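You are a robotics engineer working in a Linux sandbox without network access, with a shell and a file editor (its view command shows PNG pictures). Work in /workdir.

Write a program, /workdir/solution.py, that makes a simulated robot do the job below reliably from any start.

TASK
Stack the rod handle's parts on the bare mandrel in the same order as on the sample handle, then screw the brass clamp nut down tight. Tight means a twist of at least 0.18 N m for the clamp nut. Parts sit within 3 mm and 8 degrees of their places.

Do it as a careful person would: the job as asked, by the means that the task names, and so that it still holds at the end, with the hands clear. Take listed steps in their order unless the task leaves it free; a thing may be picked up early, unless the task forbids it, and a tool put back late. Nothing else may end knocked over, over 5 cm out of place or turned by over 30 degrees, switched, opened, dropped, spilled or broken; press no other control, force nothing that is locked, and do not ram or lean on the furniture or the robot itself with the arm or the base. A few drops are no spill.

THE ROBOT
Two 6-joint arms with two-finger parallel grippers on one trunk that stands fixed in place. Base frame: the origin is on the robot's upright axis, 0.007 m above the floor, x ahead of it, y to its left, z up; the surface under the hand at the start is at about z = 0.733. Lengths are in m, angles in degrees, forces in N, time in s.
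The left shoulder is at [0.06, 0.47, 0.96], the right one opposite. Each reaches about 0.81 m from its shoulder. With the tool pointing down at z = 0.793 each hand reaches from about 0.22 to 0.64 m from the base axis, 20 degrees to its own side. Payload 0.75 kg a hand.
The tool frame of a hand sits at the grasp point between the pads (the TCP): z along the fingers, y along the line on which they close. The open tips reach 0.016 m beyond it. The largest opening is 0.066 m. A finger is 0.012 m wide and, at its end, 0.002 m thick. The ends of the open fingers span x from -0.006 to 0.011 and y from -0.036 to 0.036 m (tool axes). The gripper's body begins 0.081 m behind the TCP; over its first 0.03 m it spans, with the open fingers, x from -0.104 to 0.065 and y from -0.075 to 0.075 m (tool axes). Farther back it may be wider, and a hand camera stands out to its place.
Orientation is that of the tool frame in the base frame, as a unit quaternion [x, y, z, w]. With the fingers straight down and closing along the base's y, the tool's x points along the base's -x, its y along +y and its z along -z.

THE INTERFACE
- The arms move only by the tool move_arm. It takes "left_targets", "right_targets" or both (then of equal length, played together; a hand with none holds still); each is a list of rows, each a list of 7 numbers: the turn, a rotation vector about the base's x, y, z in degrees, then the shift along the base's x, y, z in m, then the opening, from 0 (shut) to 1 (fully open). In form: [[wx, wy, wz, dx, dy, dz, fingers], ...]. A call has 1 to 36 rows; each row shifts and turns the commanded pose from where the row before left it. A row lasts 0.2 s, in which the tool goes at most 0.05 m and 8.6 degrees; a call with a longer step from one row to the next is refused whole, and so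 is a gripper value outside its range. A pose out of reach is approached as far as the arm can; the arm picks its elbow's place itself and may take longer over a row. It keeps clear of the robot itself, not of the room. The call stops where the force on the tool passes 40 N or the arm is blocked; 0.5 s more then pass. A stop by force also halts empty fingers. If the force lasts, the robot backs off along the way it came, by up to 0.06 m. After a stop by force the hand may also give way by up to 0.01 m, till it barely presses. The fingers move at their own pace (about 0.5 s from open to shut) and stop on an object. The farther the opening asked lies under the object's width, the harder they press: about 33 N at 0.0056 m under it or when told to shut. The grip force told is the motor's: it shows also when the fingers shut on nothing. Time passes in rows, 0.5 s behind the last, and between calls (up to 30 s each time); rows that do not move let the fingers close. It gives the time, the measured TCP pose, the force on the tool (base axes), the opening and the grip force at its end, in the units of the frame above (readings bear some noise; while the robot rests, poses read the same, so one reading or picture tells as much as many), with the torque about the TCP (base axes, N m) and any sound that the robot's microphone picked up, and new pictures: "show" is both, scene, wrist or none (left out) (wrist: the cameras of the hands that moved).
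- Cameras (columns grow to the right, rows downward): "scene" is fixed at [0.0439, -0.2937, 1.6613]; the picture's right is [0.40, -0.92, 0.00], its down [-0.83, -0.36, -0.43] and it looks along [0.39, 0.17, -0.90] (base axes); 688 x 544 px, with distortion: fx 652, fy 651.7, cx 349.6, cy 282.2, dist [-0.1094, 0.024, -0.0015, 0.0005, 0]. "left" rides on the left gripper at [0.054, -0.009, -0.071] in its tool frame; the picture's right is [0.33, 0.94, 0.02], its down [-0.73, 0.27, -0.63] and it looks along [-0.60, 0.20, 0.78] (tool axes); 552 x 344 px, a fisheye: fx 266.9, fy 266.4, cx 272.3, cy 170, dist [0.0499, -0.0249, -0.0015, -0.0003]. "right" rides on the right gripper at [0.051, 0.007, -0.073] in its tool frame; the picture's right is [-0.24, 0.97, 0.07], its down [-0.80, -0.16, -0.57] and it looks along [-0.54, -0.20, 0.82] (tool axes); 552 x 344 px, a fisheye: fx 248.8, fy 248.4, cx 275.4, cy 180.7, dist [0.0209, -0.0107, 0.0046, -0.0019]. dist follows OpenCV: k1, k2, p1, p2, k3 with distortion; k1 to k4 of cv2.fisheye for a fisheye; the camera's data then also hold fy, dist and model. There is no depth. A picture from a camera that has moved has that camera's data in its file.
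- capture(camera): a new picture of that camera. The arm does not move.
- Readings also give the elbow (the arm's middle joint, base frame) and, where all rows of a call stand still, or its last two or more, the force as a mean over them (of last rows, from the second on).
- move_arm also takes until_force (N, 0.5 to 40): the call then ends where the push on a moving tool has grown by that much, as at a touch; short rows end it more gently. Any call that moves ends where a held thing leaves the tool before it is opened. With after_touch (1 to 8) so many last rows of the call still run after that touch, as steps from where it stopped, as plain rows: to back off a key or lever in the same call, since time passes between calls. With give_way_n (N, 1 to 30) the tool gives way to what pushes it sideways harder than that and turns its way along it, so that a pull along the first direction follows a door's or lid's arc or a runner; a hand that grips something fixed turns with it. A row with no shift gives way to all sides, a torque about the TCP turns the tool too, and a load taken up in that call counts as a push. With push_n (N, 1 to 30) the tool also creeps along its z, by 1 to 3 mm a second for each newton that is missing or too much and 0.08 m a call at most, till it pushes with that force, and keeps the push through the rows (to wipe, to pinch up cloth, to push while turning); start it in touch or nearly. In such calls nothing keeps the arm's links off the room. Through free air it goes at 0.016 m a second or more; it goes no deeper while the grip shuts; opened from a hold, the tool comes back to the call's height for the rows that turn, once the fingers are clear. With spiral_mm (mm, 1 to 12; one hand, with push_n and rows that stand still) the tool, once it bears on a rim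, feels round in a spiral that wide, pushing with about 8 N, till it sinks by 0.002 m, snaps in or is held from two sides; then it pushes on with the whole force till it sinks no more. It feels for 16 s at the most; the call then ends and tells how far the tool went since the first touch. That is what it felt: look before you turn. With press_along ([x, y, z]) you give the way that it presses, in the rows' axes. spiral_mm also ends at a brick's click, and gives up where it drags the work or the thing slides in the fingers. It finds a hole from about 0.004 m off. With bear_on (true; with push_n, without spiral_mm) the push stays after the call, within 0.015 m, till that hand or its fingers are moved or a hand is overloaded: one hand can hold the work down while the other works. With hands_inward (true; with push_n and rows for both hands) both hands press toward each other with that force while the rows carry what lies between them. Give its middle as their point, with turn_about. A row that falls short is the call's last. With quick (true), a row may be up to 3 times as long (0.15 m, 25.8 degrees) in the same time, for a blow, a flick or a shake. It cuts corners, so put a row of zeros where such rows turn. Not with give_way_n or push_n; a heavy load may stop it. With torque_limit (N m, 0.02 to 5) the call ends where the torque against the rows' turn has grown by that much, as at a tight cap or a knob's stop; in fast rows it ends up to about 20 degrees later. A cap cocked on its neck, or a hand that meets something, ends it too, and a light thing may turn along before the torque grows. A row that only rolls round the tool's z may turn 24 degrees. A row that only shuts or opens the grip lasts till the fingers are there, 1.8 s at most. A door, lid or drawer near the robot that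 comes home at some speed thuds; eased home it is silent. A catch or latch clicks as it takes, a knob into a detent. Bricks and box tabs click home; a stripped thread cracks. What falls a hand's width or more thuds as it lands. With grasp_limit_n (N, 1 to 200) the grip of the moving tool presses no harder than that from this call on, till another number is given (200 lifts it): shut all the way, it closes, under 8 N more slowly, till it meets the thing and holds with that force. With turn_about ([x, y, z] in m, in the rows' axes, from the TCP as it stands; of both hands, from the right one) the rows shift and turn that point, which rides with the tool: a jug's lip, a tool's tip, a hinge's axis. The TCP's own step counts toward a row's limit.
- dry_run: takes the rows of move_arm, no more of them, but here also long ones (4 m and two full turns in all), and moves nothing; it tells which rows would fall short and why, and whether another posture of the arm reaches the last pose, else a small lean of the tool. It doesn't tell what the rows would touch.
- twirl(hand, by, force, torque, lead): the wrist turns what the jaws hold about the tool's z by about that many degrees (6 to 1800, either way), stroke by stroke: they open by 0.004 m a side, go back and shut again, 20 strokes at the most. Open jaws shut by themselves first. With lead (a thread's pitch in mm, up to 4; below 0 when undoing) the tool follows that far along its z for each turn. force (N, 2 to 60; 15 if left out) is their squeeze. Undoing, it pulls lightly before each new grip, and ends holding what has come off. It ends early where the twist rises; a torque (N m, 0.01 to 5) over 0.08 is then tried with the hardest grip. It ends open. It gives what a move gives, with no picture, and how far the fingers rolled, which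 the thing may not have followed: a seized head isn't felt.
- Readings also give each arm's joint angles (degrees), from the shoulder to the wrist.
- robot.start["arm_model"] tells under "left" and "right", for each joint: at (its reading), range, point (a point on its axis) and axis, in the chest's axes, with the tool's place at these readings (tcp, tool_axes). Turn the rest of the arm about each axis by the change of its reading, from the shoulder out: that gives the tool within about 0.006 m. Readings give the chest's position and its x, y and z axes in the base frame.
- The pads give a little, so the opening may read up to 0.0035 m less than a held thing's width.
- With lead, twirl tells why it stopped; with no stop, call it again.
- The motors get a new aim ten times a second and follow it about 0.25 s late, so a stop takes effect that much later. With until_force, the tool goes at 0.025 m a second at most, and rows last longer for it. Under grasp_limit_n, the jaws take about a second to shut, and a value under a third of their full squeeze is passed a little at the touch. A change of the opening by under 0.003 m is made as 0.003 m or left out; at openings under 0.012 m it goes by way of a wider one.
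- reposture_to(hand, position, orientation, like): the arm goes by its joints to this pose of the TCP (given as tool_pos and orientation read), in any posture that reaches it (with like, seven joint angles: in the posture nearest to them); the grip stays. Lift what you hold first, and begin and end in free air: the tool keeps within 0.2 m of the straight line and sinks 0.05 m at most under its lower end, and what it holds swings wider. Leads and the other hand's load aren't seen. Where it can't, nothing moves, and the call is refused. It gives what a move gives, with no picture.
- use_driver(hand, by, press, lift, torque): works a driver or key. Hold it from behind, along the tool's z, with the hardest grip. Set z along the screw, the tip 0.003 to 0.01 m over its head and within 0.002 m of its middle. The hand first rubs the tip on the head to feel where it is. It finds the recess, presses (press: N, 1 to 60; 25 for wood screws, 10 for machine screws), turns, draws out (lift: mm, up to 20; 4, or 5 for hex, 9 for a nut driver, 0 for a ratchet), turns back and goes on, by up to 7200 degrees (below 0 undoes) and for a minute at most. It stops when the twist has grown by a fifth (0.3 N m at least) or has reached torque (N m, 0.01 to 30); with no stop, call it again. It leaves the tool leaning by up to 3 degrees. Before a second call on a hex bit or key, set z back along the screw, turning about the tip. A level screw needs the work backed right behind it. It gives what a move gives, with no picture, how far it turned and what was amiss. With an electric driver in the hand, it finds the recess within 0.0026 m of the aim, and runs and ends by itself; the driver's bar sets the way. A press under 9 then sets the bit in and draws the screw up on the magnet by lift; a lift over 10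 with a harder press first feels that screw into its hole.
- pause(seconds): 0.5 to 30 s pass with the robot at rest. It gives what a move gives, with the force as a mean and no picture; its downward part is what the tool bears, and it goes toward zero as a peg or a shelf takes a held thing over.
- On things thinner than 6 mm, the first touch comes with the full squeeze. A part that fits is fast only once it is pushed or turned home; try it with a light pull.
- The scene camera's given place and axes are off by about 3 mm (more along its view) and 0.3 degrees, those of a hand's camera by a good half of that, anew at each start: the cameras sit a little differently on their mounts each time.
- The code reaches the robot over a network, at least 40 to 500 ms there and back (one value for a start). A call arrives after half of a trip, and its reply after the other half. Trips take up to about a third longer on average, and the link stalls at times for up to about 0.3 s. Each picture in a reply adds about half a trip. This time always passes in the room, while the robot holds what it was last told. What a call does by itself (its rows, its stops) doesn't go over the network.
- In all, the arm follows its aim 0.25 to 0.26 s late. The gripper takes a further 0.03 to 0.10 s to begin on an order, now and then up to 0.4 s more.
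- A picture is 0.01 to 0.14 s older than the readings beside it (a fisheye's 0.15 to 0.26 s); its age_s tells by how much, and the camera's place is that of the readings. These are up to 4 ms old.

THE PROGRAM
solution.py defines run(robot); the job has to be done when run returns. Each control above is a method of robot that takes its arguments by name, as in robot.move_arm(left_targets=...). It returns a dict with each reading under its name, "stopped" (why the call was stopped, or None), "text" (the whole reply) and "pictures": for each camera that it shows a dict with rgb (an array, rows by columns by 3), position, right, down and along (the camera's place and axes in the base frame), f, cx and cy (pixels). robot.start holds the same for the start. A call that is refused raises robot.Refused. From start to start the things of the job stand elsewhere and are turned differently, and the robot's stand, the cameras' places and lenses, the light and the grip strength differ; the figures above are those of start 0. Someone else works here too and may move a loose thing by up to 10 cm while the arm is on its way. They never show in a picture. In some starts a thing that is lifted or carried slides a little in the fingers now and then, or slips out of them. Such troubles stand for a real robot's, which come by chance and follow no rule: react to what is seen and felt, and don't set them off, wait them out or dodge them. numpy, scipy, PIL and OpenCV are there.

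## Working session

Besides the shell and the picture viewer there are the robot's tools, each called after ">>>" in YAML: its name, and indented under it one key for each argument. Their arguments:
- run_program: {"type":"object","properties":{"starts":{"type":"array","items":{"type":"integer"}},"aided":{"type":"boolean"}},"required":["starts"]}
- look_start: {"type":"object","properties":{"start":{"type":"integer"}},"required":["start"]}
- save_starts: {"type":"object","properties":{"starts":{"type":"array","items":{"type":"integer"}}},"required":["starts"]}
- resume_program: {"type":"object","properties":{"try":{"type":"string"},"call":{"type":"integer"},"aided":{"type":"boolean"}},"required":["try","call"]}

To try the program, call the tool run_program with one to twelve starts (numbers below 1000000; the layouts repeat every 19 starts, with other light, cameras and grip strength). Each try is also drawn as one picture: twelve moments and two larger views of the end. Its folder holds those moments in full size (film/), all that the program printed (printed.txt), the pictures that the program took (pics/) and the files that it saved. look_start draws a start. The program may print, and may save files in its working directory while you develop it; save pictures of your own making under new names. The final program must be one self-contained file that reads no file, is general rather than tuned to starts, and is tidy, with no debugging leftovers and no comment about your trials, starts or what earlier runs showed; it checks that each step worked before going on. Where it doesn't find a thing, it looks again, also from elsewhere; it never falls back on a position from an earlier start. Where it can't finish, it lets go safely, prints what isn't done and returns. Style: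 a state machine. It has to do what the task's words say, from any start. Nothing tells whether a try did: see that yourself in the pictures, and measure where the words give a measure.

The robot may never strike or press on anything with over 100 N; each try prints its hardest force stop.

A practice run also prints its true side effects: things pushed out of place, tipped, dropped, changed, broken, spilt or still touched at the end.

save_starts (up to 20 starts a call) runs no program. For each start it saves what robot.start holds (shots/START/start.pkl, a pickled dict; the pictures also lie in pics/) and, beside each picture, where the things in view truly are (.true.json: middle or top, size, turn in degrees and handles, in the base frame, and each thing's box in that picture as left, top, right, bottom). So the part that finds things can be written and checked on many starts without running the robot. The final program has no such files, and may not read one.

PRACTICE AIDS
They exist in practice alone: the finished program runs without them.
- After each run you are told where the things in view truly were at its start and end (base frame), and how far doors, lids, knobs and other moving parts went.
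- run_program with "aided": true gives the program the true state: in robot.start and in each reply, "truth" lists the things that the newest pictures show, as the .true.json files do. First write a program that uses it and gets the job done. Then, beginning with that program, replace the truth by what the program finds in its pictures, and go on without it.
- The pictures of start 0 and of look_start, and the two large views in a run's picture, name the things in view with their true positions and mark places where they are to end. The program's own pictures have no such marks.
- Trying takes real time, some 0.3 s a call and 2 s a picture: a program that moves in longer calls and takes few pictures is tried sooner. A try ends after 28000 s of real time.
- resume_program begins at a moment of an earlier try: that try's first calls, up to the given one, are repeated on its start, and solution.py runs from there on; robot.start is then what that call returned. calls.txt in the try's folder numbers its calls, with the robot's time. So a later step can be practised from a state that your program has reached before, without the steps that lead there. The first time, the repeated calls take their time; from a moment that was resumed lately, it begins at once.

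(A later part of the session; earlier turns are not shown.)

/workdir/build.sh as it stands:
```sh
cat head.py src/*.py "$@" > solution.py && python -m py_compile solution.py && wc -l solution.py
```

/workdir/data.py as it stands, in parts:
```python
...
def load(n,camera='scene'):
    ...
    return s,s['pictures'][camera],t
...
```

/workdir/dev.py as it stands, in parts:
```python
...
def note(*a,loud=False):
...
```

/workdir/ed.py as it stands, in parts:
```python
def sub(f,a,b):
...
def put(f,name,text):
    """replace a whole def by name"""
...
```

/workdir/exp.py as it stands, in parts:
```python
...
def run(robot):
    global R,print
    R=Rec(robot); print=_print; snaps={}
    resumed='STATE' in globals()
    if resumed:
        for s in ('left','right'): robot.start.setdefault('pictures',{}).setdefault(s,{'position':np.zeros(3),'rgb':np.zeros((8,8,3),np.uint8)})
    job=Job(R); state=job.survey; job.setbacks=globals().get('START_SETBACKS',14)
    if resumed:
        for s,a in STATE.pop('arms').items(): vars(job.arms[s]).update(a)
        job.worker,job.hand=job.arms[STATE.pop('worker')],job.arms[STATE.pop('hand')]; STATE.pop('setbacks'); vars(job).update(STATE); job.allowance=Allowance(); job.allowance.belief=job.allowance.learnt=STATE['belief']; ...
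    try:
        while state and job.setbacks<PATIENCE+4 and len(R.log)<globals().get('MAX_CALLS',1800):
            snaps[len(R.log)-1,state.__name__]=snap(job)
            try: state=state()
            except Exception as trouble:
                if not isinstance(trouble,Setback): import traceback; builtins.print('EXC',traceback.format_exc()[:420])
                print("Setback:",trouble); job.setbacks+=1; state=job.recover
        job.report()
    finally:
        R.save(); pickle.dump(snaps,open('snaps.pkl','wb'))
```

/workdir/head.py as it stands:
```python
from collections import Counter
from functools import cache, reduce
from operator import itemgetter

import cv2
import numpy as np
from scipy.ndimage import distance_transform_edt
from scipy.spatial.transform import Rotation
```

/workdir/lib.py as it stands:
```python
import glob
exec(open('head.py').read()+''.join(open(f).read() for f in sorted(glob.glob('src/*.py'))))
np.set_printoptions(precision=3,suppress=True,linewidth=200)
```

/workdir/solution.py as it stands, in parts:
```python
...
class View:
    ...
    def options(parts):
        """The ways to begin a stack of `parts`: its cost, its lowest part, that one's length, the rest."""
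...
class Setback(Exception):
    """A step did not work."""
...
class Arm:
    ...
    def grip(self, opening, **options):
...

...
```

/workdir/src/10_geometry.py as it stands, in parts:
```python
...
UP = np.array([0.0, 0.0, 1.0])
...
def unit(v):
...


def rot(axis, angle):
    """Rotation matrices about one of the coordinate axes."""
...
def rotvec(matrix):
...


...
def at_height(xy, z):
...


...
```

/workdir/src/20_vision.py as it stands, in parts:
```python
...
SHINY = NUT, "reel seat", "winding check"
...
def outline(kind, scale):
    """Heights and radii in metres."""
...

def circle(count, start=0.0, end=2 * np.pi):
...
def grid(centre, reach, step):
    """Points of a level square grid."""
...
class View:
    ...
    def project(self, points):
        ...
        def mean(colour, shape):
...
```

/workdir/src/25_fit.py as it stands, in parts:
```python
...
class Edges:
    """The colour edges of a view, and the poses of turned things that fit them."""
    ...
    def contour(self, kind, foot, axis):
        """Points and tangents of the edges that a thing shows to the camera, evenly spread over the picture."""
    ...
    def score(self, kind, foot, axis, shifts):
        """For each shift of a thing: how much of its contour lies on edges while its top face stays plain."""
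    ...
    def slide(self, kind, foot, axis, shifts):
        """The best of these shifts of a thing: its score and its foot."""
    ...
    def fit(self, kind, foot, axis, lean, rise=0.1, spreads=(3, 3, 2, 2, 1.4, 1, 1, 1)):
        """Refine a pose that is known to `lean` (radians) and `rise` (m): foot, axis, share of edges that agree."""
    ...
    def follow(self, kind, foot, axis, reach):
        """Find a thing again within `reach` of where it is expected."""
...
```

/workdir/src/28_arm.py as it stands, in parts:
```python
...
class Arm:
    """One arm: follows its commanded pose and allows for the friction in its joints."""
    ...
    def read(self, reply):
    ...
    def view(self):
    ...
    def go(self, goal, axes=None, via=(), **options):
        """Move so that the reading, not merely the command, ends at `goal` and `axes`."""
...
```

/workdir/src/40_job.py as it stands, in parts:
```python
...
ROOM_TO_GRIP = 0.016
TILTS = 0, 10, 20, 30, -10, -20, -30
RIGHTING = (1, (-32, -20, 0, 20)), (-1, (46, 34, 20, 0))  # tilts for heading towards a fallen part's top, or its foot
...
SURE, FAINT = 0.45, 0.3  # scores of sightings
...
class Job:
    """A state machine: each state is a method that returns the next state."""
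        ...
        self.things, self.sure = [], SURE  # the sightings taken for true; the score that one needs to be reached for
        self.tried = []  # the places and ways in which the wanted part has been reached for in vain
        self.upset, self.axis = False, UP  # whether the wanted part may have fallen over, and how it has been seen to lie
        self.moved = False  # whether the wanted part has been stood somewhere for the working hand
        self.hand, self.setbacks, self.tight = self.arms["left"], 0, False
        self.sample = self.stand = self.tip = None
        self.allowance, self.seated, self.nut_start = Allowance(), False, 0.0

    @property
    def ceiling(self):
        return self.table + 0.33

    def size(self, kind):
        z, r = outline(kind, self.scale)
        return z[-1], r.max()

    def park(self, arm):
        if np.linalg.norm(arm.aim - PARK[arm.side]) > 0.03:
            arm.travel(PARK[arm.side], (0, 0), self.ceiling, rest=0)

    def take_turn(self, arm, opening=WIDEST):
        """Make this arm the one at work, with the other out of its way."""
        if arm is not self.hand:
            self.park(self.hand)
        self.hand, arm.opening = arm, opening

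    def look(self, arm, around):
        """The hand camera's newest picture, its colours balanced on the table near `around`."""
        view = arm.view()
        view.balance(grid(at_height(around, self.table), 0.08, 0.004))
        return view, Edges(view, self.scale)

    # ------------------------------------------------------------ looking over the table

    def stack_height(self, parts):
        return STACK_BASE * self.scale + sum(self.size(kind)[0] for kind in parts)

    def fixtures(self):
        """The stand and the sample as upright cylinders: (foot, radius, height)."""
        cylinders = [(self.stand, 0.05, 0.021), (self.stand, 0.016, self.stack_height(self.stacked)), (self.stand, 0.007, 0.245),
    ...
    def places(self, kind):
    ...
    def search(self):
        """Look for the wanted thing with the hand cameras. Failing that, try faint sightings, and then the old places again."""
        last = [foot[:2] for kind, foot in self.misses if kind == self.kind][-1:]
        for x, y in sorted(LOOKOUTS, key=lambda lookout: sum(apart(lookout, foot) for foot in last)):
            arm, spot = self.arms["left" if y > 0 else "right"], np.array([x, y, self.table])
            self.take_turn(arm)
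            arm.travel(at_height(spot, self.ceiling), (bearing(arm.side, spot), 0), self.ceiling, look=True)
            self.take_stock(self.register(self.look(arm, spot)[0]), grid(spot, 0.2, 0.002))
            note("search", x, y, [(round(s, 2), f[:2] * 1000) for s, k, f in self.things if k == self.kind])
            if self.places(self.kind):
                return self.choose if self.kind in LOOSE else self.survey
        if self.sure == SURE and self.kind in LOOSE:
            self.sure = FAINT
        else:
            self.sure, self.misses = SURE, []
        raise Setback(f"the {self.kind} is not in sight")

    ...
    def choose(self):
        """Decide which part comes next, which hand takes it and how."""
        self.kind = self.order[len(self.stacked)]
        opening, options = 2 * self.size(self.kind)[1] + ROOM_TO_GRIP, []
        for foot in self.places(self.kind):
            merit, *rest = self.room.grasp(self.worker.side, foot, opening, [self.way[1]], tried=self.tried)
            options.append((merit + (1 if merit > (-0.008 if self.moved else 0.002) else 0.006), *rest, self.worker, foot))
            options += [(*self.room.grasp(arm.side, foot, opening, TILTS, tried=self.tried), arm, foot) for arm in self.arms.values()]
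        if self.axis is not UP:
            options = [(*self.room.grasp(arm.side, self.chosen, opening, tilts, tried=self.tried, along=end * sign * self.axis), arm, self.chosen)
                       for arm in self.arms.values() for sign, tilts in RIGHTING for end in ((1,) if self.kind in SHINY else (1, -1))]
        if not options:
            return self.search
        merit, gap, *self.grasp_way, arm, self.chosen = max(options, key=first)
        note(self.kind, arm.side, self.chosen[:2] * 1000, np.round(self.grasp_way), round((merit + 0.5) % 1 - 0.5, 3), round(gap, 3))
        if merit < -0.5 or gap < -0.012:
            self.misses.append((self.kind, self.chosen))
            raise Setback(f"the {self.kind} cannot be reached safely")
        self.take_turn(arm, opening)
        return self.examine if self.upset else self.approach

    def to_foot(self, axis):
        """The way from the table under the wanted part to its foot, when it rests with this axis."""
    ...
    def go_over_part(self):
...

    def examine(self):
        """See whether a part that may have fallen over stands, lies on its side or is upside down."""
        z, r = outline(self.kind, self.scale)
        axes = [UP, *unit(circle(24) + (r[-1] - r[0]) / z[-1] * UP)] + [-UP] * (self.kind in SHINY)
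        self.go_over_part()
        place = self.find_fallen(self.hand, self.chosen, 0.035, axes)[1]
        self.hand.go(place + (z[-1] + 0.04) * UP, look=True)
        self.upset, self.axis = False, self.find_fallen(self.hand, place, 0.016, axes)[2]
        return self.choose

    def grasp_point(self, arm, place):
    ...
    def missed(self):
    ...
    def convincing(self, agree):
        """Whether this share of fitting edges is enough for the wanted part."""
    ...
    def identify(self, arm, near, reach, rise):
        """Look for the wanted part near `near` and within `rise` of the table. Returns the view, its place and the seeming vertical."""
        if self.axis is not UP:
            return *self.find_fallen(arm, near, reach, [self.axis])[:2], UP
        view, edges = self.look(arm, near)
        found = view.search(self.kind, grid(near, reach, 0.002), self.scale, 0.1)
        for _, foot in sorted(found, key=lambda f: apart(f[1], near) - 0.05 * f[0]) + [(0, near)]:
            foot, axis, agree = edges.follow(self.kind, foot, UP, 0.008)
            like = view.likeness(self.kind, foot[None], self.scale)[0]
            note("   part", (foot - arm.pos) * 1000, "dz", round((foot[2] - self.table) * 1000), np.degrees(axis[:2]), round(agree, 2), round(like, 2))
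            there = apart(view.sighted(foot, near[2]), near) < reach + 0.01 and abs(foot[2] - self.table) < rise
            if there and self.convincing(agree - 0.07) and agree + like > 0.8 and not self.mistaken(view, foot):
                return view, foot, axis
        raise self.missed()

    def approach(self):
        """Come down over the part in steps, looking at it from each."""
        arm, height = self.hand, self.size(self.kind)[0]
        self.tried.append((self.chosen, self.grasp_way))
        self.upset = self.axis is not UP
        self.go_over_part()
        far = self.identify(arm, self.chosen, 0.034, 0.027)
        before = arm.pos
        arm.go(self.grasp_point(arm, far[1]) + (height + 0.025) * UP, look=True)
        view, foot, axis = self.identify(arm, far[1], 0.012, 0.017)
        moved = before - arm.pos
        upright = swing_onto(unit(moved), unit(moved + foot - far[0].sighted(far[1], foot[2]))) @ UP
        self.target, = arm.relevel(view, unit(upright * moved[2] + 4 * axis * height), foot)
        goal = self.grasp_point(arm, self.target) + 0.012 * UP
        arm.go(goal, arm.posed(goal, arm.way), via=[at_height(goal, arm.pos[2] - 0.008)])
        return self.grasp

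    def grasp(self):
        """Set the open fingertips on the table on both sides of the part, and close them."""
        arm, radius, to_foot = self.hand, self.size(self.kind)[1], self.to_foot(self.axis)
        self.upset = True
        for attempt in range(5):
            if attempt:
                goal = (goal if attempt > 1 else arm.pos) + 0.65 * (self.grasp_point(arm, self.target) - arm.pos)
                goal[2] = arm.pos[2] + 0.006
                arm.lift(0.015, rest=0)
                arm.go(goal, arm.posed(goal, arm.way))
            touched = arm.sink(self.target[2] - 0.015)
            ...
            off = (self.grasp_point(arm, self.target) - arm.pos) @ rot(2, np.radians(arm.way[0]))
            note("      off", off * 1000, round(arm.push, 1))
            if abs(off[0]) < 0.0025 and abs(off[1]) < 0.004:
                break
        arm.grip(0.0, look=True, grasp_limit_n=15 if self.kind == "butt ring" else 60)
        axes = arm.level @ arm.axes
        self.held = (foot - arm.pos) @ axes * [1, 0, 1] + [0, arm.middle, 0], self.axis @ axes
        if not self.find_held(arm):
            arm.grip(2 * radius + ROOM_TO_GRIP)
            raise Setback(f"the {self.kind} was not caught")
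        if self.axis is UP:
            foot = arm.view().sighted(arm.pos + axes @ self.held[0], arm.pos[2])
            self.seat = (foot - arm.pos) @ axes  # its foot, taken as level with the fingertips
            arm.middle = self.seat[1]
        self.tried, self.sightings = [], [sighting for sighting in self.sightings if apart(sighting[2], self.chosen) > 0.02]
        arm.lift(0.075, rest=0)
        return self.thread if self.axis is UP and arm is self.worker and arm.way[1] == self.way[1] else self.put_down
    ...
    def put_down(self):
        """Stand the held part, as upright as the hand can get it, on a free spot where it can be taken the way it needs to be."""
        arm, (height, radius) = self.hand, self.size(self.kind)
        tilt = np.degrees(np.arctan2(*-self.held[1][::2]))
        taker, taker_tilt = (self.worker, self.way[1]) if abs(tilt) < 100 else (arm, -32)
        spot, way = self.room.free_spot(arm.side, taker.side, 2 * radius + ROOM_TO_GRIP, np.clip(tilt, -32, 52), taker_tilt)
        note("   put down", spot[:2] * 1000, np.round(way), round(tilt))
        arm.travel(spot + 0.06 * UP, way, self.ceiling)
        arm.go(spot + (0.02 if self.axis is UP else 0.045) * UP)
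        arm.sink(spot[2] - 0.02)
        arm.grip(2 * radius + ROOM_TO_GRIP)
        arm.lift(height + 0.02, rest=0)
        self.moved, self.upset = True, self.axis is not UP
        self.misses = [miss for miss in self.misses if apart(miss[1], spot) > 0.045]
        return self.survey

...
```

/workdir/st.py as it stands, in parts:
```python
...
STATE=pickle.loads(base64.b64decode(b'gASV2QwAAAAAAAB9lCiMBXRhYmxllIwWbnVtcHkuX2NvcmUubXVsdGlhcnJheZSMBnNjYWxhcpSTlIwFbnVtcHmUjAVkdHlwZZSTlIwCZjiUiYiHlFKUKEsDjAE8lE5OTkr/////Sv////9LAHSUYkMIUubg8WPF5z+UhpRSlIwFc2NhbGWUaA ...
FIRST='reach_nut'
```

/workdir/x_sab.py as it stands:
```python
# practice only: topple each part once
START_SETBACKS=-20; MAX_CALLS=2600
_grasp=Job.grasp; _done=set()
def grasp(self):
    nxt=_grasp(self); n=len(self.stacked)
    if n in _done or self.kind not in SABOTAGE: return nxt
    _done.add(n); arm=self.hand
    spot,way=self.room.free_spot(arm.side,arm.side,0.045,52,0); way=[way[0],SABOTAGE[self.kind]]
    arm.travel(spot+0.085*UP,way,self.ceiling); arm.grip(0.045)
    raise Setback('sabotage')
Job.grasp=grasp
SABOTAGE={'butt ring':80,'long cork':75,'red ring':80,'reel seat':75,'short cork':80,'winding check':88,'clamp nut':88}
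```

View /workdir/v/a.png

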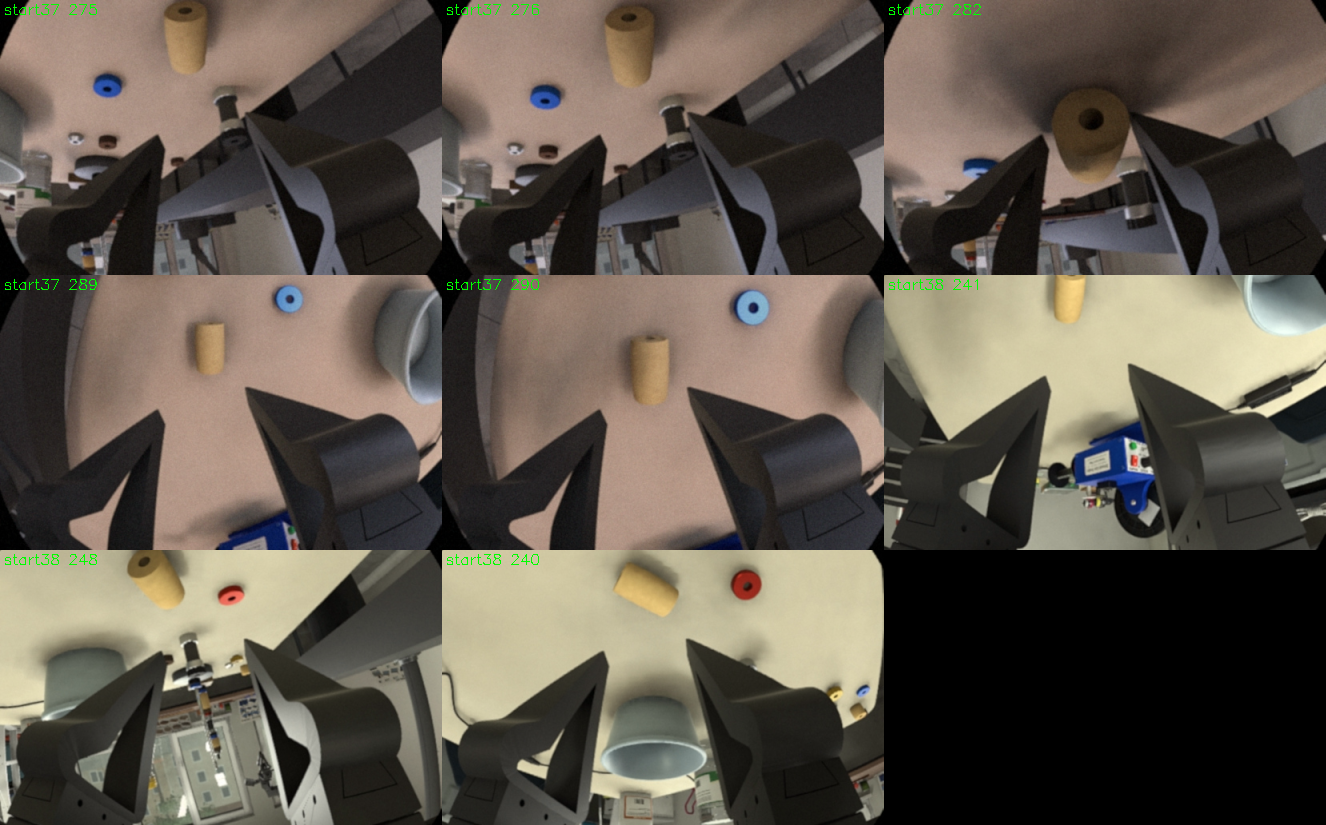

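```bash
cd /workdir; sed -n 1,75p src/20_vision.py; cat q2.py q3.py; cat src/10_geometry.py | grep -A4 "^def " | grep -E "def |\"\"\"" 
```

```text
# ---------------------------------------------------------------- what things look like

# Colours as logs of (brightness against the table's, red/green and blue/green against the robot's grey): mean, spread.
COLOURS = {
    "table": ((-0.05, 0.0, 0.0), (0.22, 0.025, 0.03)),
    "black": ((-1.05, 0.0, 0.0), (0.27, 0.04, 0.06)),
    "blue": ((-0.65, -0.6, 0.6), (0.45, 0.22, 0.2)),
    "red": ((-0.85, 1.15, 0.0), (0.45, 0.3, 0.28)),
    "cork": ((0.02, 0.17, -0.32), (0.22, 0.05, 0.07)),
    "dull cork": ((-0.35, 0.185, -0.33), (0.3, 0.05, 0.08)),
    "burl": ((-0.7, 0.215, -0.14), (0.2, 0.05, 0.06)),
    "brass": ((-0.5, 0.21, -0.76), (0.45, 0.07, 0.2)),
    "silver": ((-0.12, 0.0, -0.02), (0.35, 0.03, 0.04)),
    "mirror": ((-0.12, 0.0, -0.02), (0.35, 0.03, 0.04)),
    "slate": ((-0.38, -0.05, 0.06), (0.17, 0.03, 0.04)),
    "wood": ((-0.44, 0.19, -0.22), (0.2, 0.045, 0.06)),
    "yellow": ((-0.1, 0.1, -0.76), (0.28, 0.09, 0.2)),
}
SHADES, SHADE_SPREAD = (-0.5, -0.15, 0.2), np.float32([0.05, 0.015, 0.015])  # what an upright face may add to these
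RIVALS = {"cork": ["brass", "burl"], "dull cork": ["brass"], "burl": ["black", "cork"], "brass": ["cork"], "yellow": ["cork"], "black": ["burl"]}

# Turned outlines from the foot up: (height mm, radius mm, colour from there to the next point).
OUTLINES = {
    "butt ring": [(0, 13.5, "black"), (2, 14.8, "black"), (11, 14.8, "black"), (14, 13, "black")],
    "blue ring": [(0, 13.5, "blue"), (0.7, 14, "blue"), (7.3, 14, "blue"), (8, 13.5, "blue")],
    "red ring": [(0, 13.5, "red"), (0.7, 14, "red"), (7.3, 14, "red"), (8, 13.5, "red")],
    "burl ring": [(0, 13.5, "burl"), (0.7, 14, "burl"), (11.3, 14, "burl"), (12, 13.5, "burl")],
    "long cork": [(0, 13, "dull cork"), (12, 13.9, "dull cork"), (24, 14.2, "dull cork"), (36, 13.9, "dull cork"), (48, 13, "cork")],
    "short cork": [(0, 13, "dull cork"), (6.5, 13.9, "dull cork"), (13, 14.2, "dull cork"), (19.5, 13.9, "dull cork"), (26, 13, "cork")],
    "reel seat": [(0, 12.5, "mirror"), (8.5, 12.5, "silver"), (13.7, 10, "black"), (38.2, 10, "black"), (41.2, 12.5, "silver"),
                  (51, 12.5, "black"), (60, 12.6, "black")],
    "winding check": [(0.7, 12, "silver"), (10, 8.1, "silver")],
    "clamp nut": [(5, 14.5, "brass"), (15, 14.5, "brass")],
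    "stand": [(0, 50, "black"), (18, 50, "slate")],
    "sample": [(0, 43, "wood"), (21, 43, "wood")],
    "blank": [(0, 4, "black"), (12, 4, "black")],
    "rod": [(-30, 4, "steel"), (-21, 4, "thread"), (-1.4, 4, "thread"), (0, 3.05, "steel")],
    "tip": [(-13, 4, "thread"), (-1.4, 4, "thread"), (0, 3.05, "steel")],
    "bottle": [(203, 16, "yellow"), (216, 16, "yellow")],
    "socket": [(57, 17, "black"), (85, 17, "black")],
}
# Bystanders, known by their tops, as upright cylinders: (x, y, radius, height) in mm.
BYSTANDERS = {
    "bottle": [(0, 0, 35, 160), (0, 0, 28, 185), (0, 0, 20, 216)],
    "socket": [(0, 0, 22, 85), (0, 0, 43, 55)] + [(x, y, 22, 55) for x in (-25, 25) for y in (-25, 25)],
}
STOCK = ["butt ring", "blue ring", "blue ring", "red ring", "burl ring", "burl ring",
         "long cork", "short cork", "reel seat", "winding check"]
NUT = "clamp nut"
LOOSE = sorted(set(STOCK)) + [NUT]
SHINY = NUT, "reel seat", "winding check"
BORE, NUT_HUB = 0.00425, 0.008  # radii
FLUTED, FLUTES, FLUTE_DEPTH = (NUT, "reel seat"), 14, 0.041  # round the top band; as a share of its radius
MANDREL, STACK_BASE = 0.242, 0.021


def outline(kind, scale):
    """Heights and radii in metres."""
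    return np.array([point[:2] for point in OUTLINES[kind]]).T * (1 if kind in BYSTANDERS else scale) / 1000


def circle(count, start=0.0, end=2 * np.pi):
    angle = start + (np.arange(count) + 0.5) / count * (end - start)
    return np.stack([np.cos(angle), np.sin(angle), 0 * angle], -1)


def grid(centre, reach, step):
    """Points of a level square grid."""
    x, y = (np.arange(-r, r + step / 2, step) for r in np.broadcast_to(reach, 2))
    return centre + at_height(np.stack(np.meshgrid(x, y, indexing="ij"), -1), 0.0)


class View:
import sys,re,lib,time
from lib import *; from logs import *
np.set_printoptions(precision=1,suppress=True,linewidth=250)
Job.follow_tip.__globals__['note']=lambda *a,**k:print(*a)
run='036_start19'; L=log(run); S=pickle.load(open(f'runs/{run}/snaps.pkl','rb'))
for k,s in S.items():
    if k[1]=='approach' and 640<k[0]<1250:
        job=Job.__new__(Job); vars(job).update(s); side=s['hand']; near=s['chosen']; print(k,s['kind'])
        for i,reach in ((k[0]+1,0.035),(k[0]+2,0.016)):
            o=L[i][2]; arm=Arm.__new__(Arm); vars(arm).update(s['arms'][side])
            if side not in o.get('pictures',{}): break
            arm.read(o); z,r=outline(job.kind,job.scale); t=time.time()
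            try: near=job.find_fallen(arm,near,reach,[UP, *unit(circle(24) + (r[-1] - r[0]) / z[-1] * UP)] + [-UP] * (job.kind in SHINY))[1]
            except Setback as e: print(e)
print(time.time()-t)
from lib import *; from logs import *
G=Job.follow_tip.__globals__
run='036_start19'; L=log(run); S=pickle.load(open(f'runs/{run}/snaps.pkl','rb')); s=S[729,'approach']; ims=[]
for i in (731,739):
    arm=Arm.__new__(Arm); vars(arm).update(s['arms']['right']); arm.read(L[i][2]); v=arm.view(); e=Edges(v,s['scale'])
    for hub in (0.0062,0.0067,0.007,0.0073,0.0076,0.008):
        G['NUT_HUB']=hub
        f,a,ag=e.follow(NUT,arm.pos+[0,0,-0.021 if i==731 else 0.014],-UP,0.008); print(i,hub,round(ag,2),e.score(NUT,f,a,np.zeros((1,3))).round(2))
    G['NUT_HUB']=0.007; f,a,ag=e.follow(NUT,f,-UP,0.002)
    p=v.project(e.contour(NUT,f,a)[0]); c=p.mean(0).astype(int); im=cv2.resize(v.rgb[c[1]-45:c[1]+45,c[0]-45:c[0]+45].astype(np.uint8),None,fx=5,fy=5,interpolation=cv2.INTER_CUBIC)
    for q in (p-c+45.5)*5: cv2.circle(im,tuple(q.astype(int).tolist()),1,(255,0,0),-1)
    ims.append(im)
cv2.imwrite('v/a.png',np.hstack(ims)[...,::-1])
def unit(v):
def rot(axis, angle):
    """Rotation matrices about one of the coordinate axes."""
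def turn(rotvec):
def rotvec(matrix):
def attitude(heading, tilt):
    """Tool axes with the fingers leaning from straight down towards `heading` (degrees)."""
def way_of(axes, ahead):
    """The heading, within half a turn of `ahead`, and the tilt of these tool axes."""
def sideways(axis):
    """Two unit vectors square to `axis` and to each other."""
def swing_onto(a, b):
    """The smallest rotation that takes the direction `a` to `b`."""
def at_height(xy, z):
def apart(a, b):
    """Horizontal distance."""
```

```bash
cd /workdir; export OMP_NUM_THREADS=1; cat > q4.py <<'E'
import sys
from lib import *; from logs import *
np.set_printoptions(precision=2,suppress=True,linewidth=250)
ims=[]
for run,i,reach in (('038_start37',282,0.008),('038_start37',276,0.02),('038_start37',289,0.02),('038_start37',290,0.02),('038_start38',248,0.04),('038_start38',240,0.02)):
    L=log(run); S=pickle.load(open(f'runs/{run}/snaps.pkl','rb')); k=max((k for k in S if k[0]<i+(i==240) and k[1] in('approach','grasp')),key=first); s=S[k]
    job=Job.__new__(Job); vars(job).update(s)
    arm=Arm.__new__(Arm); vars(arm).update(s['arms'][s['hand']]); arm.read(L[i][2]); v=arm.view(); e=Edges(v,s['scale'])
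    near=at_height(arm.pos,job.table)
    sc,f0=e.slide(job.kind,near+job.to_foot(job.axis),job.axis,grid(np.zeros(3),reach,0.001))
    f,a,ag=e.follow(job.kind,f0,job.axis,0.003); print(run,i,job.axis,a,round(ag,2),(f-job.to_foot(a)-near)*1000,np.degrees(rotvec(arm.level)))
    p=v.project(e.contour(job.kind,f,a)[0]); c=np.maximum(p.mean(0).astype(int),70); im=cv2.resize(v.rgb[c[1]-70:c[1]+70,c[0]-70:c[0]+70].astype(np.uint8),None,fx=3,fy=3,interpolation=cv2.INTER_CUBIC)
    for q in (p-c+70.5)*3: cv2.circle(im,tuple(q.astype(int).tolist()),1,(255,0,0),-1)
    ims.append(im)
cv2.imwrite('v/a.png',np.vstack([np.hstack(ims[:3]),np.hstack(ims[3:])])[...,::-1])
E
python q4.py
```

```text
038_start37 282 [ 0.61 -0.79  0.  ] [ 0.52 -0.86 -0.01] 0.39 [  2.01 -12.96   1.34] [-1.78 -0.13  0.  ]
038_start37 276 [ 0.61 -0.79  0.  ] [ 0.47 -0.88  0.04] 0.36 [ 1.5  -3.95 -5.78] [-1.69 -0.27  0.  ]
038_start37 289 [ 0.61 -0.79  0.  ] [ 0.46 -0.88  0.08] 0.58 [ 0.04  0.89 -7.27] [-1.78 -0.13  0.  ]
038_start37 290 [ 0.61 -0.79  0.  ] [ 0.55 -0.84 -0.04] 0.36 [-2.47 -0.64  0.94] [-1.78 -0.13  0.  ]
038_start38 248 [ 0.13 -0.99  0.  ] [ 0.14 -0.99  0.  ] 0.49 [ 31.71 -25.17  18.07] [-0.86 -5.17  0.03]
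038_start38 240 [ 0.38 -0.92  0.  ] [ 0.19 -0.98 -0.08] 0.98 [-0.52 -1.56 -1.09] [-0.86 -5.17  0.03]
```

View /workdir/v/a.png

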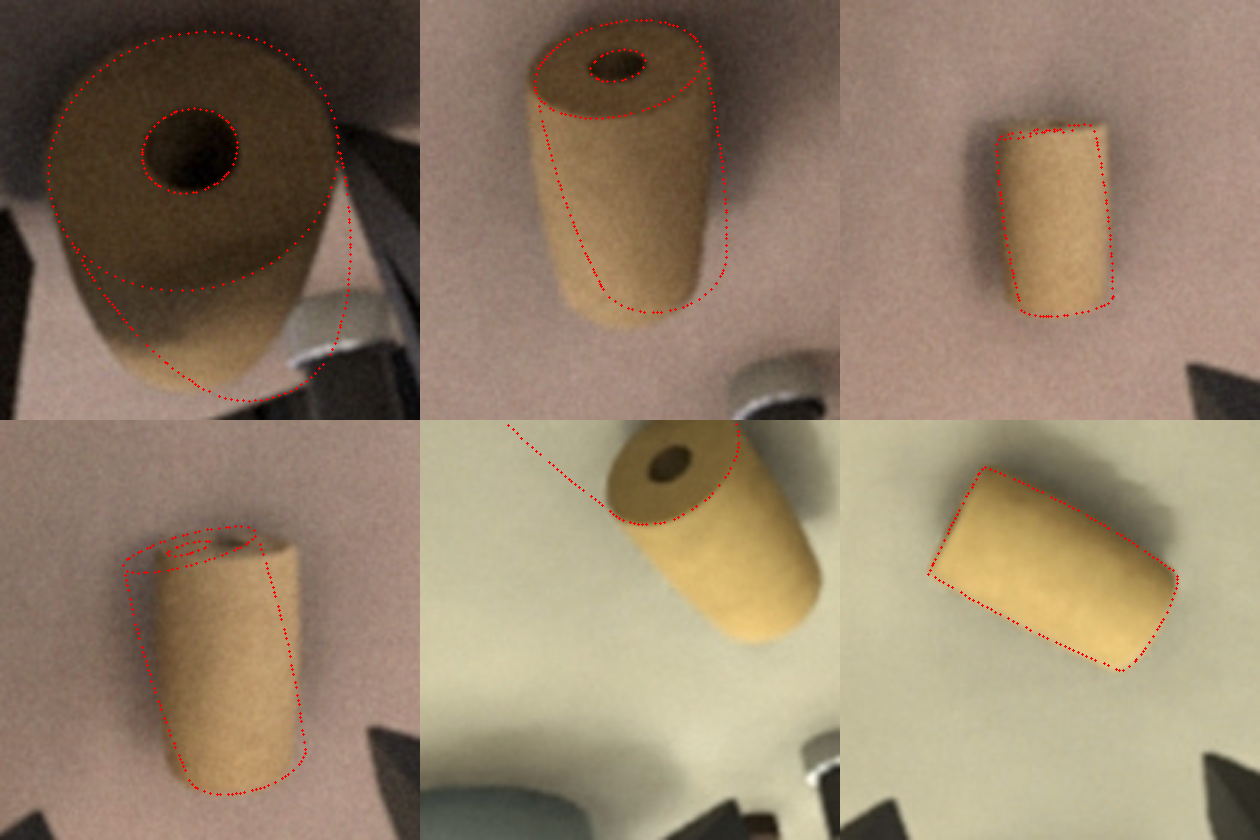

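```bash
cd /workdir; export OMP_NUM_THREADS=1; cat ed.py; cat > e56.py <<'E'
from ed import *
put('job','find_fallen','''    def lying(self, heading):
        """The axis of the wanted part when it lies on its side with its top this way."""
        z, r = outline(self.kind, self.scale)
        return unit(unit(at_height(heading, 0.0)) + (r[-1] - r[0]) / z[-1] * UP)

    def find_fallen(self, arm, near, reach, axes):
        """Look for the wanted part resting with about one of these axes, and note its axis. Returns the view and its place."""
        view, edges = self.look(arm, near)
        shifts, fits = grid(np.zeros(3), reach, 0.001), []
        poses = [(*edges.slide(self.kind, near + self.to_foot(axis), axis, shifts), axis) for axis in axes]
        for _, foot, axis in sorted(poses, key=lambda pose: pose[0] + (abs(pose[2][2]) > 0.99))[-8:]:
            foot, lean, agree = edges.fit(self.kind, *edges.follow(self.kind, foot, axis, 0.003)[:2], lean=0.1)
            merit = agree + edges.score(self.kind, foot, lean, np.zeros((1, 3)))[0] + 0.05 * (axis is UP)
            fits.append((merit, agree, foot - self.to_foot(lean), axis if abs(axis[2]) > 0.99 else self.lying(lean)))
        _, agree, place, axis = max(fits, key=first)
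        note("   lies", (place - arm.pos) * 1000, round((place[2] - self.table) * 1000), axis * 100, round(agree, 2), np.round([fit[0] for fit in fits], 2).tolist())
        if not self.convincing(agree) or abs(place[2] - self.table) > 0.03:
            raise self.missed()
        self.axis = axis
        return view, place
''')
put('job','examine','''    def examine(self):
        """See whether a part that may have fallen over stands, lies on its side or is upside down."""
        axes = [UP, *self.lying(circle(24))] + [-UP] * (self.kind in SHINY)
        self.go_over_part()
        place = self.find_fallen(self.hand, self.chosen, 0.035, axes)[1]
        self.hand.go(place + (self.size(self.kind)[0] + 0.04) * UP, look=True)
        place = self.find_fallen(self.hand, place, 0.016, axes)[1]
        self.upset, self.chosen = False, at_height(place, self.table)
        return self.choose
''')
sub('job','return *self.find_fallen(arm, near, reach, [self.axis])[:2], UP','return *self.find_fallen(arm, near, reach, rot(2, np.radians([-15, 0, 15])) @ self.axis), UP')
E
python e56.py; grep -n "def lying" -B3 -A3 src/40_job.py | head -20; sed -n 1,30p src/10_geometry.py; cat state.py
```

```text
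def sub(f,a,b):
    import glob; f,=glob.glob(f'src/*{f}*')
    s=open(f).read(); assert s.count(a)==1,(f,a,s.count(a)); open(f,'w').write(s.replace(a,b))
def put(f,name,text):
    """replace a whole def by name"""
    import glob,re; f,=glob.glob(f'src/*{f}*'); L=open(f).read().split('\n')
    i,=[k for k,l in enumerate(L) if re.match(rf' *def {name}\(',l)]; ind=len(L[i])-len(L[i].lstrip()); j=i+1
    while j<len(L) and (not L[j].strip() or len(L[j])-len(L[j].lstrip())>ind): j+=1
    while not L[j-1].strip(): j-=1
    L[i:j]=text.strip('\n').split('\n') if text.strip() else []
    open(f,'w').write('\n'.join(L))
357-        height, radius = self.size(self.kind)
358-        return (height / 2 if abs(axis[2]) > 0.7 else radius) * UP - height / 2 * axis
359-
360:    def lying(self, heading):
361-        """The axis of the wanted part when it lies on its side with its top this way."""
362-        z, r = outline(self.kind, self.scale)
363-        return unit(unit(at_height(heading, 0.0)) + (r[-1] - r[0]) / z[-1] * UP)
# ---------------------------------------------------------------- geometry

UP = np.array([0.0, 0.0, 1.0])
DOWN = np.diag([-1.0, 1.0, -1.0])

first = itemgetter(0)


def unit(v):
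    return v / np.linalg.norm(v, axis=-1, keepdims=True)


def rot(axis, angle):
    """Rotation matrices about one of the coordinate axes."""
    angle = np.asarray(angle, float)
    m = np.zeros(angle.shape + (3, 3))
    i, j = (axis + 1) % 3, (axis + 2) % 3
    m[..., axis, axis] = 1
    m[..., i, i] = m[..., j, j] = np.cos(angle)
    m[..., j, i] = np.sin(angle)
    m[..., i, j] = -np.sin(angle)
    return m


def turn(rotvec):
    return Rotation.from_rotvec(rotvec).as_matrix()


def rotvec(matrix):
    return Rotation.from_matrix(matrix).as_rotvec()
# state.py run call  -> code that restores the job at a state boundary
import sys,base64,pickle,os
name,i=sys.argv[1],int(sys.argv[2])
snaps=pickle.load(open(f'runs/{name}/snaps.pkl','rb')) if os.path.exists(f'runs/{name}/snaps.pkl') else pickle.load(open(f'cases/{name}.pkl','rb'))[1]
key=[k for k in snaps if k[0]==i]
if not key: sys.exit(str([k for k in snaps if abs(k[0]-i)<40]))
print("import base64\nSTATE=pickle.loads(base64.b64decode(%r))\nFIRST=%r"%(base64.b64encode(pickle.dumps(snaps[key[0]])),key[0][1]))
print(key,file=sys.stderr)
```

```bash
cd /workdir; export OMP_NUM_THREADS=1; cat > e57.py <<'E'
from ed import *
put('job','choose','''    @property
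    def opening(self):
        return 2 * self.size(self.kind)[1] + ROOM_TO_GRIP

    def choose(self):
        """Decide which part comes next, which hand takes it and how."""
        self.kind, options = self.order[len(self.stacked)], []
        for foot in self.places(self.kind):
            merit, *rest = self.room.grasp(self.worker.side, foot, self.opening, [self.way[1]], tried=self.tried)
            options.append((merit + (1 if merit > (-0.008 if self.moved else 0.002) else 0.006), *rest, self.worker, foot))
            options += [(*self.room.grasp(arm.side, foot, self.opening, TILTS, tried=self.tried), arm, foot) for arm in self.arms.values()]
        if not options:
            return self.search
        self.take_best(options)
        return self.examine if self.upset else self.approach

    def take_best(self, options):
        merit, gap, *self.grasp_way, arm, self.chosen = max(options, key=first)
        note(self.kind, arm.side, self.chosen[:2] * 1000, np.round(self.grasp_way), round((merit + 0.5) % 1 - 0.5, 3), round(gap, 3))
        if merit < -0.5 or gap < -0.012:
            self.misses.append((self.kind, self.chosen))
            raise Setback(f"the {self.kind} cannot be reached safely")
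        self.take_turn(arm, self.opening)
''')
sub('job','''        self.upset, self.chosen = False, at_height(place, self.table)
        return self.choose
''','''        if self.axis is not UP:
            place, ends = at_height(place, self.table), (1,) if self.kind in SHINY else (1, -1)
            self.take_best([(*self.room.grasp(arm.side, place, self.opening, tilts, tried=self.tried, along=end * sign * self.axis), arm, place)
                            for arm in self.arms.values() for sign, tilts in RIGHTING for end in ends])
        return self.approach
''')
sub('job','''        self.upset = self.axis is not UP
        self.go_over_part()''','''        self.go_over_part()''')
sub('job','''            self.sure = FAINT
''','''            self.sure, self.upset = FAINT, True
''')
s=open('src/40_job.py').read()
s=s.replace('arm.grip(2 * radius + ROOM_TO_GRIP)','arm.grip(self.opening)').replace('taker.side, 2 * radius + ROOM_TO_GRIP,','taker.side, self.opening,')
s=s.replace('arm, radius, to_foot = self.hand, self.size(self.kind)[1], self.to_foot(self.axis)','arm, to_foot = self.hand, self.to_foot(self.axis)')
s=s.replace('''        arm, (height, radius) = self.hand, self.size(self.kind)
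        tilt =''','''        arm, height = self.hand, self.size(self.kind)[0]
        tilt =''')
open('src/40_job.py','w').write(s)
E
python e57.py; grep -n "radius" src/40_job.py | cut -c1-140; grep -n "upset" src/40_job.py | cut -c1-120; python state.py 038_start37 272 > st.py; sed -i 's/START_SETBACKS=-20/START_SETBACKS=14/' x_sab.py; cat >> st.py <<'E'
STATE['upset']=True
E
sh build.sh dev.py x_sab.py st.py exp.py; echo '_done.update(range(3))' >> solution.py
```

```text
95:        """The stand and the sample as upright cylinders: (foot, radius, height)."""
166:            cylinders += [(foot + [x, y, 0], radius, height) for x, y, radius, height in np.array(BYSTANDERS.get(kind, ())) / 1000]
167:        self.room = Room(self.scene, self.table, [(*foot[:2], radius, self.table + height) for foot, radius, height in cylinders])
360:        height, radius = self.size(self.kind)
361:        return (height / 2 if abs(axis[2]) > 0.7 else radius) * UP - height / 2 * axis
608:        arm, (height, radius) = self.worker, self.size(self.kind)
611:        arm.grip(2 * radius + 0.012)
59:        self.upset, self.axis = False, UP  # whether the wanted part may have fallen over, and how it has been seen t
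179:        if self.upset:
214:            self.sure, self.upset = FAINT, True
348:        return self.examine if self.upset else self.approach
458:        self.upset = True
517:        self.moved, self.upset = True, self.axis is not UP
623:        self.moved, self.upset, self.sure = False, False, SURE
738:            self.upset = True
1665 solution.py[(272, 'choose'), (272, 'examine')]
```

>>> resume_program:
  try: "038_start37"
  call: 272
  aided: true

```text
start 37: the program ran to its end; ended at 502 s after 31 calls; force stops 0; side effects: none; picture: runs/039_start37/film.png
truly, at the start (base frame, m): mandrel stand middle [0.38, 0.075, 0.852], turned -116.0 degrees; butt ring middle [0.306, -0.086, 0.738], turned -161.0 degrees; trim ring middle [0.269, 0.238, 0.735], turned -49.0 degrees; long cork grip middle [0.301, -0.14, 0.755], turned 99.0 degrees; burl ring middle [0.227, 0.044, 0.737], turned 156.0 degrees; trim ring middle [0.283, 0.045, 0.735], turned -6.0 degrees; rod reel seat middle [0.242, -0.18, 0.761], turned 62.0 degrees; trim ring middle [0.364, -0.171, 0.735], turned 7.0 degrees; short cork grip middle [0.344, 0.19, 0.744], turned -102.0 degrees; burl ring middle [0.362, -0.042, 0.737], turned 88.0 degrees; winding check middle [0.41, -0.047, 0.736], turned -140.0 degrees; clamp nut middle [0.286, 0.128, 0.738], turned -49.0 degrees; lid middle [0.499, 0.041, 0.941], turned -94.0 degrees; sample rod handle middle [0.425, 0.186, 0.853], turned -94.0 degrees; water bottle middle [0.499, 0.041, 0.837], turned -94.0 degrees; soaking tub middle [0.53, -0.111, 0.767], turned -96.0 degrees
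truly, at the end (base frame, m): mandrel stand middle [0.38, 0.075, 0.852], turned -116.0 degrees; butt ring middle [0.38, 0.075, 0.76], turned -74.0 degrees; trim ring middle [0.38, 0.075, 0.771], turned -62.0 degrees; long cork grip middle [0.313, -0.248, 0.745], turned -156.0 degrees; burl ring middle [0.227, 0.044, 0.737], turned 156.0 degrees; trim ring middle [0.282, 0.045, 0.735], turned -8.0 degrees; rod reel seat middle [0.242, -0.18, 0.761], turned 62.0 degrees; trim ring middle [0.364, -0.171, 0.735], turned 7.0 degrees; short cork grip middle [0.344, 0.19, 0.744], turned -102.0 degrees; burl ring middle [0.362, -0.042, 0.737], turned 88.0 degrees; winding check middle [0.41, -0.047, 0.736], turned -140.0 degrees; clamp nut middle [0.286, 0.128, 0.738], turned -49.0 degrees; take-up spool middle [0.456, -0.624, 0.815], turned -26.0 degrees; motor shaft middle [0.477, -0.582, 0.815], turned to -0.0 degrees (shut 0.0, open 360.0); line guide middle [0.548, -0.601, 0.832], slid to 0.0 (shut -0.05, open 0.036)
truly, parts that move: motor shaft turns from 0 (shut) to 360 (open) degrees: -0 at the start, -0 to -0 on the way, -0 at the end; line guide slides from -50 (shut) to 36 (open) mm: 0 at the start, 0 to 0 on the way, 0 at the end
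 call last):
  File "solution.py", line 1659, in run
    try: state=state()
               ~~~~~^^
  File "solution.py", line 1017, in survey
    self.spot_fallen(view, feet)
    ~~~~~~~~~~~~~~~~^^^^^^^^^^^^
  File "solution.py", line 981, in spot_fallen
    hidden = view.pick(np.float32(self.scene.bare > view.bare), view.project(feet + 0.012 * UP))
                                  ^^^^^^^^^^
A
22 Setback: 'Job' object has no attribute 'scene'
EXC Traceback (most recent call last):
  File "solution.py", line 1659, in run
    try: state=state()
               ~~~~~^^
  File "solution.py", line 1017, in survey
    self.spot_fallen(view, feet)
    ~~~~~~~~~~~~~~~~^^^^^^^^^^^^
  File "solution.py", line 981, in spot_fallen
    hidden = view.pick(np.float32(self.scene.bare > view.bare), view.project(feet + 0.012 * UP))
                                  ^^^^^^^^^^
A
24 Setback: 'Job' object has no attribute 'scene'
EXC Traceback (most recent call last):
  File "solution.py", line 1659, in run
    try: state=state()
               ~~~~~^^
  File "solution.py", line 1017, in survey
    self.spot_fallen(view, feet)
    ~~~~~~~~~~~~~~~~^^^^^^^^^^^^
  File "solution.py", line 981, in spot_fallen
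    hidden = view.pick(np.float32(self.scene.bare > view.bare), view.project(feet + 0.012 * UP))
                                  ^^^^^^^^^^
A
26 Setback: 'Job' object has no attribute 'scene'
EXC Traceback (most recent call last):
  File "solution.py", line 1659, in run
    try: state=state()
               ~~~~~^^
  File "solution.py", line 1017, in survey
    self.spot_fallen(view, feet)
    ~~~~~~~~~~~~~~~~^^^^^^^^^^^^
  File "solution.py", line 981, in spot_fallen
    hidden = view.pick(np.float32(self.scene.bare > view.bare), view.project(feet + 0.012 * UP))
                                  ^^^^^^^^^^
A
28 Setback: 'Job' object has no attribute 'scene'
EXC Traceback (most recent call last):
  File "solution.py", line 1659, in run
    try: state=state()
               ~~~~~^^
  File "solution.py", line 1017, in survey
    self.spot_fallen(view, feet)
    ~~~~~~~~~~~~~~~~^^^^^^^^^^^^
  File "solution.py", line 981, in spot_fallen
    hidden = view.pick(np.float32(self.scene.bare > view.bare), view.project(feet + 0.012 * UP))
                                  ^^^^^^^^^^
A
30 Setback: 'Job' object has no attribute 'scene'
31 Not done: still to be put on the mandrel: blue ring, red ring, burl ring, burl ring, long cork, short cork, reel
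31 Not done: the nut is not tight.
```

```bash
cd /workdir; export OMP_NUM_THREADS=1; python - <<'E'
s=open('exp.py').read()
s=s.replace("state=getattr(job,FIRST);","state=getattr(job,FIRST); job.scene=type('V',(),{'bare':np.zeros((544,688),np.uint8)});")
s=s.replace("if not isinstance(trouble,Setback): import traceback; builtins.print('EXC',traceback.format_exc()[:420])","if not isinstance(trouble,Setback): import traceback; builtins.print('EXC',traceback.format_exc()[-420:]); job.setbacks+=8")
open('exp.py','w').write(s)
E
python state.py 038_start37 269; python state.py 038_start37 270 > st.py
```

```text
[(240, 'release'), (242, 'survey'), (244, 'choose'), (244, 'approach'), (247, 'grasp'), (268, 'recover'), (270, 'survey'), (272, 'choose'), (272, 'examine'), (274, 'choose'), (274, 'approach'), (277, 'grasp'), (282, 'recover'), (284, 'survey'), (286, 'choose'), (286, 'examine'), (288, 'choose'), (288, 'approach'), (290, 'recover'), (292, 'survey'), (294, 'choose'), (294, 'examine'), (296, 'choose'), (296, 'approach'), (297, 'recover'), (299, 'survey'), (301, 'choose'), (301, 'search'), (302, 'choose'), (302, 'approach'), (303, 'recover'), (305, 'survey'), (307, 'choose'), (307, 'search')]
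[(270, 'survey')]
```

```bash
cd /workdir; sh build.sh dev.py x_sab.py st.py exp.py; echo '_done.update(range(3))' >> solution.py
```

```text
1664 solution.py
```

>>> resume_program:
  try: "038_start37"
  call: 270
  aided: true

```text
start 37: the program ran to its end; ended at 1636 s after 493 calls; force stops 0; side effects: none; picture: runs/040_start37/film.png
truly, at the start (base frame, m): mandrel stand middle [0.38, 0.075, 0.852], turned -116.0 degrees; butt ring middle [0.306, -0.086, 0.738], turned -161.0 degrees; trim ring middle [0.269, 0.238, 0.735], turned -49.0 degrees; long cork grip middle [0.301, -0.14, 0.755], turned 99.0 degrees; burl ring middle [0.227, 0.044, 0.737], turned 156.0 degrees; trim ring middle [0.283, 0.045, 0.735], turned -6.0 degrees; rod reel seat middle [0.242, -0.18, 0.761], turned 62.0 degrees; trim ring middle [0.364, -0.171, 0.735], turned 7.0 degrees; short cork grip middle [0.344, 0.19, 0.744], turned -102.0 degrees; burl ring middle [0.362, -0.042, 0.737], turned 88.0 degrees; winding check middle [0.41, -0.047, 0.736], turned -140.0 degrees; clamp nut middle [0.286, 0.128, 0.738], turned -49.0 degrees; lid middle [0.499, 0.041, 0.941], turned -94.0 degrees; sample rod handle middle [0.425, 0.186, 0.853], turned -94.0 degrees; water bottle middle [0.499, 0.041, 0.837], turned -94.0 degrees; soaking tub middle [0.53, -0.111, 0.767], turned -96.0 degrees
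truly, at the end (base frame, m): mandrel stand middle [0.38, 0.075, 0.852], turned -116.0 degrees; butt ring middle [0.38, 0.075, 0.76], turned -74.0 degrees; trim ring middle [0.38, 0.075, 0.771], turned -61.0 degrees; long cork grip middle [0.38, 0.075, 0.799], turned -39.0 degrees; burl ring middle [0.227, 0.044, 0.737], turned 156.0 degrees; trim ring middle [0.38, 0.076, 0.839], turned 36.0 degrees; rod reel seat middle [0.292, 0.016, 0.744], turned 6.0 degrees; trim ring middle [0.364, -0.171, 0.735], turned 7.0 degrees; short cork grip middle [0.344, 0.19, 0.744], turned -102.0 degrees; burl ring middle [0.381, 0.075, 0.829], turned 72.0 degrees; winding check middle [0.41, -0.047, 0.736], turned -140.0 degrees; clamp nut middle [0.286, 0.128, 0.738], turned -49.0 degrees; take-up spool middle [0.456, -0.624, 0.815], turned -26.0 degrees; motor shaft middle [0.477, -0.582, 0.815], turned to -0.0 degrees (shut 0.0, open 360.0); line guide middle [0.548, -0.601, 0.832], slid to 0.0 (shut -0.05, open 0.036); line spooler middle [0.668, -0.586, 0.825], turned -26.0 degrees
truly, parts that move: motor shaft turns from 0 (shut) to 360 (open) degrees: -0 at the start, -0 to -0 on the way, -0 at the end; line guide slides from -50 (shut) to 36 (open) mm: 0 at the start, 0 to 0 on the way, 0 at the end; power switch turns from -12 (shut) to 12 (open) degrees: 12 at the start, 12 to 12 on the way, 12 at the end; speed dial turns from 0 (shut) to 240 (open) degrees: 0 at the start, 0 to 0 on the way, 0 at the end; drag knob turns from 0 (shut) to 240 (open) degrees: 120 at the start, 120 to 120 on the way, 120 at the end
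5 Setback: the long cork is not where it was
13 Setback: the long cork is not where it was
27 Setback: the long cork is not in sight
220 Setback: sabotage
311 Setback: sabotage
328 Setback: the reel seat was not caught
346 Setback: the reel seat was not caught
372 Setback: the reel seat was not caught
389 Setback: the reel seat was not caught
408 Setback: the fingers do not get round the reel seat
460 Setback: the reel seat cannot be reached safely
466 Setback: the reel seat cannot be reached safely
472 Setback: the reel seat cannot be reached safely
478 Setback: the reel seat cannot be reached safely
484 Setback: the reel seat cannot be reached safely
490 Setback: the reel seat cannot be reached safely
493 Not done: still to be put on the mandrel: blue ring, burl ring, short cork, reel seat, winding check, clamp nut
493 Not done: the nut is not tight.
```

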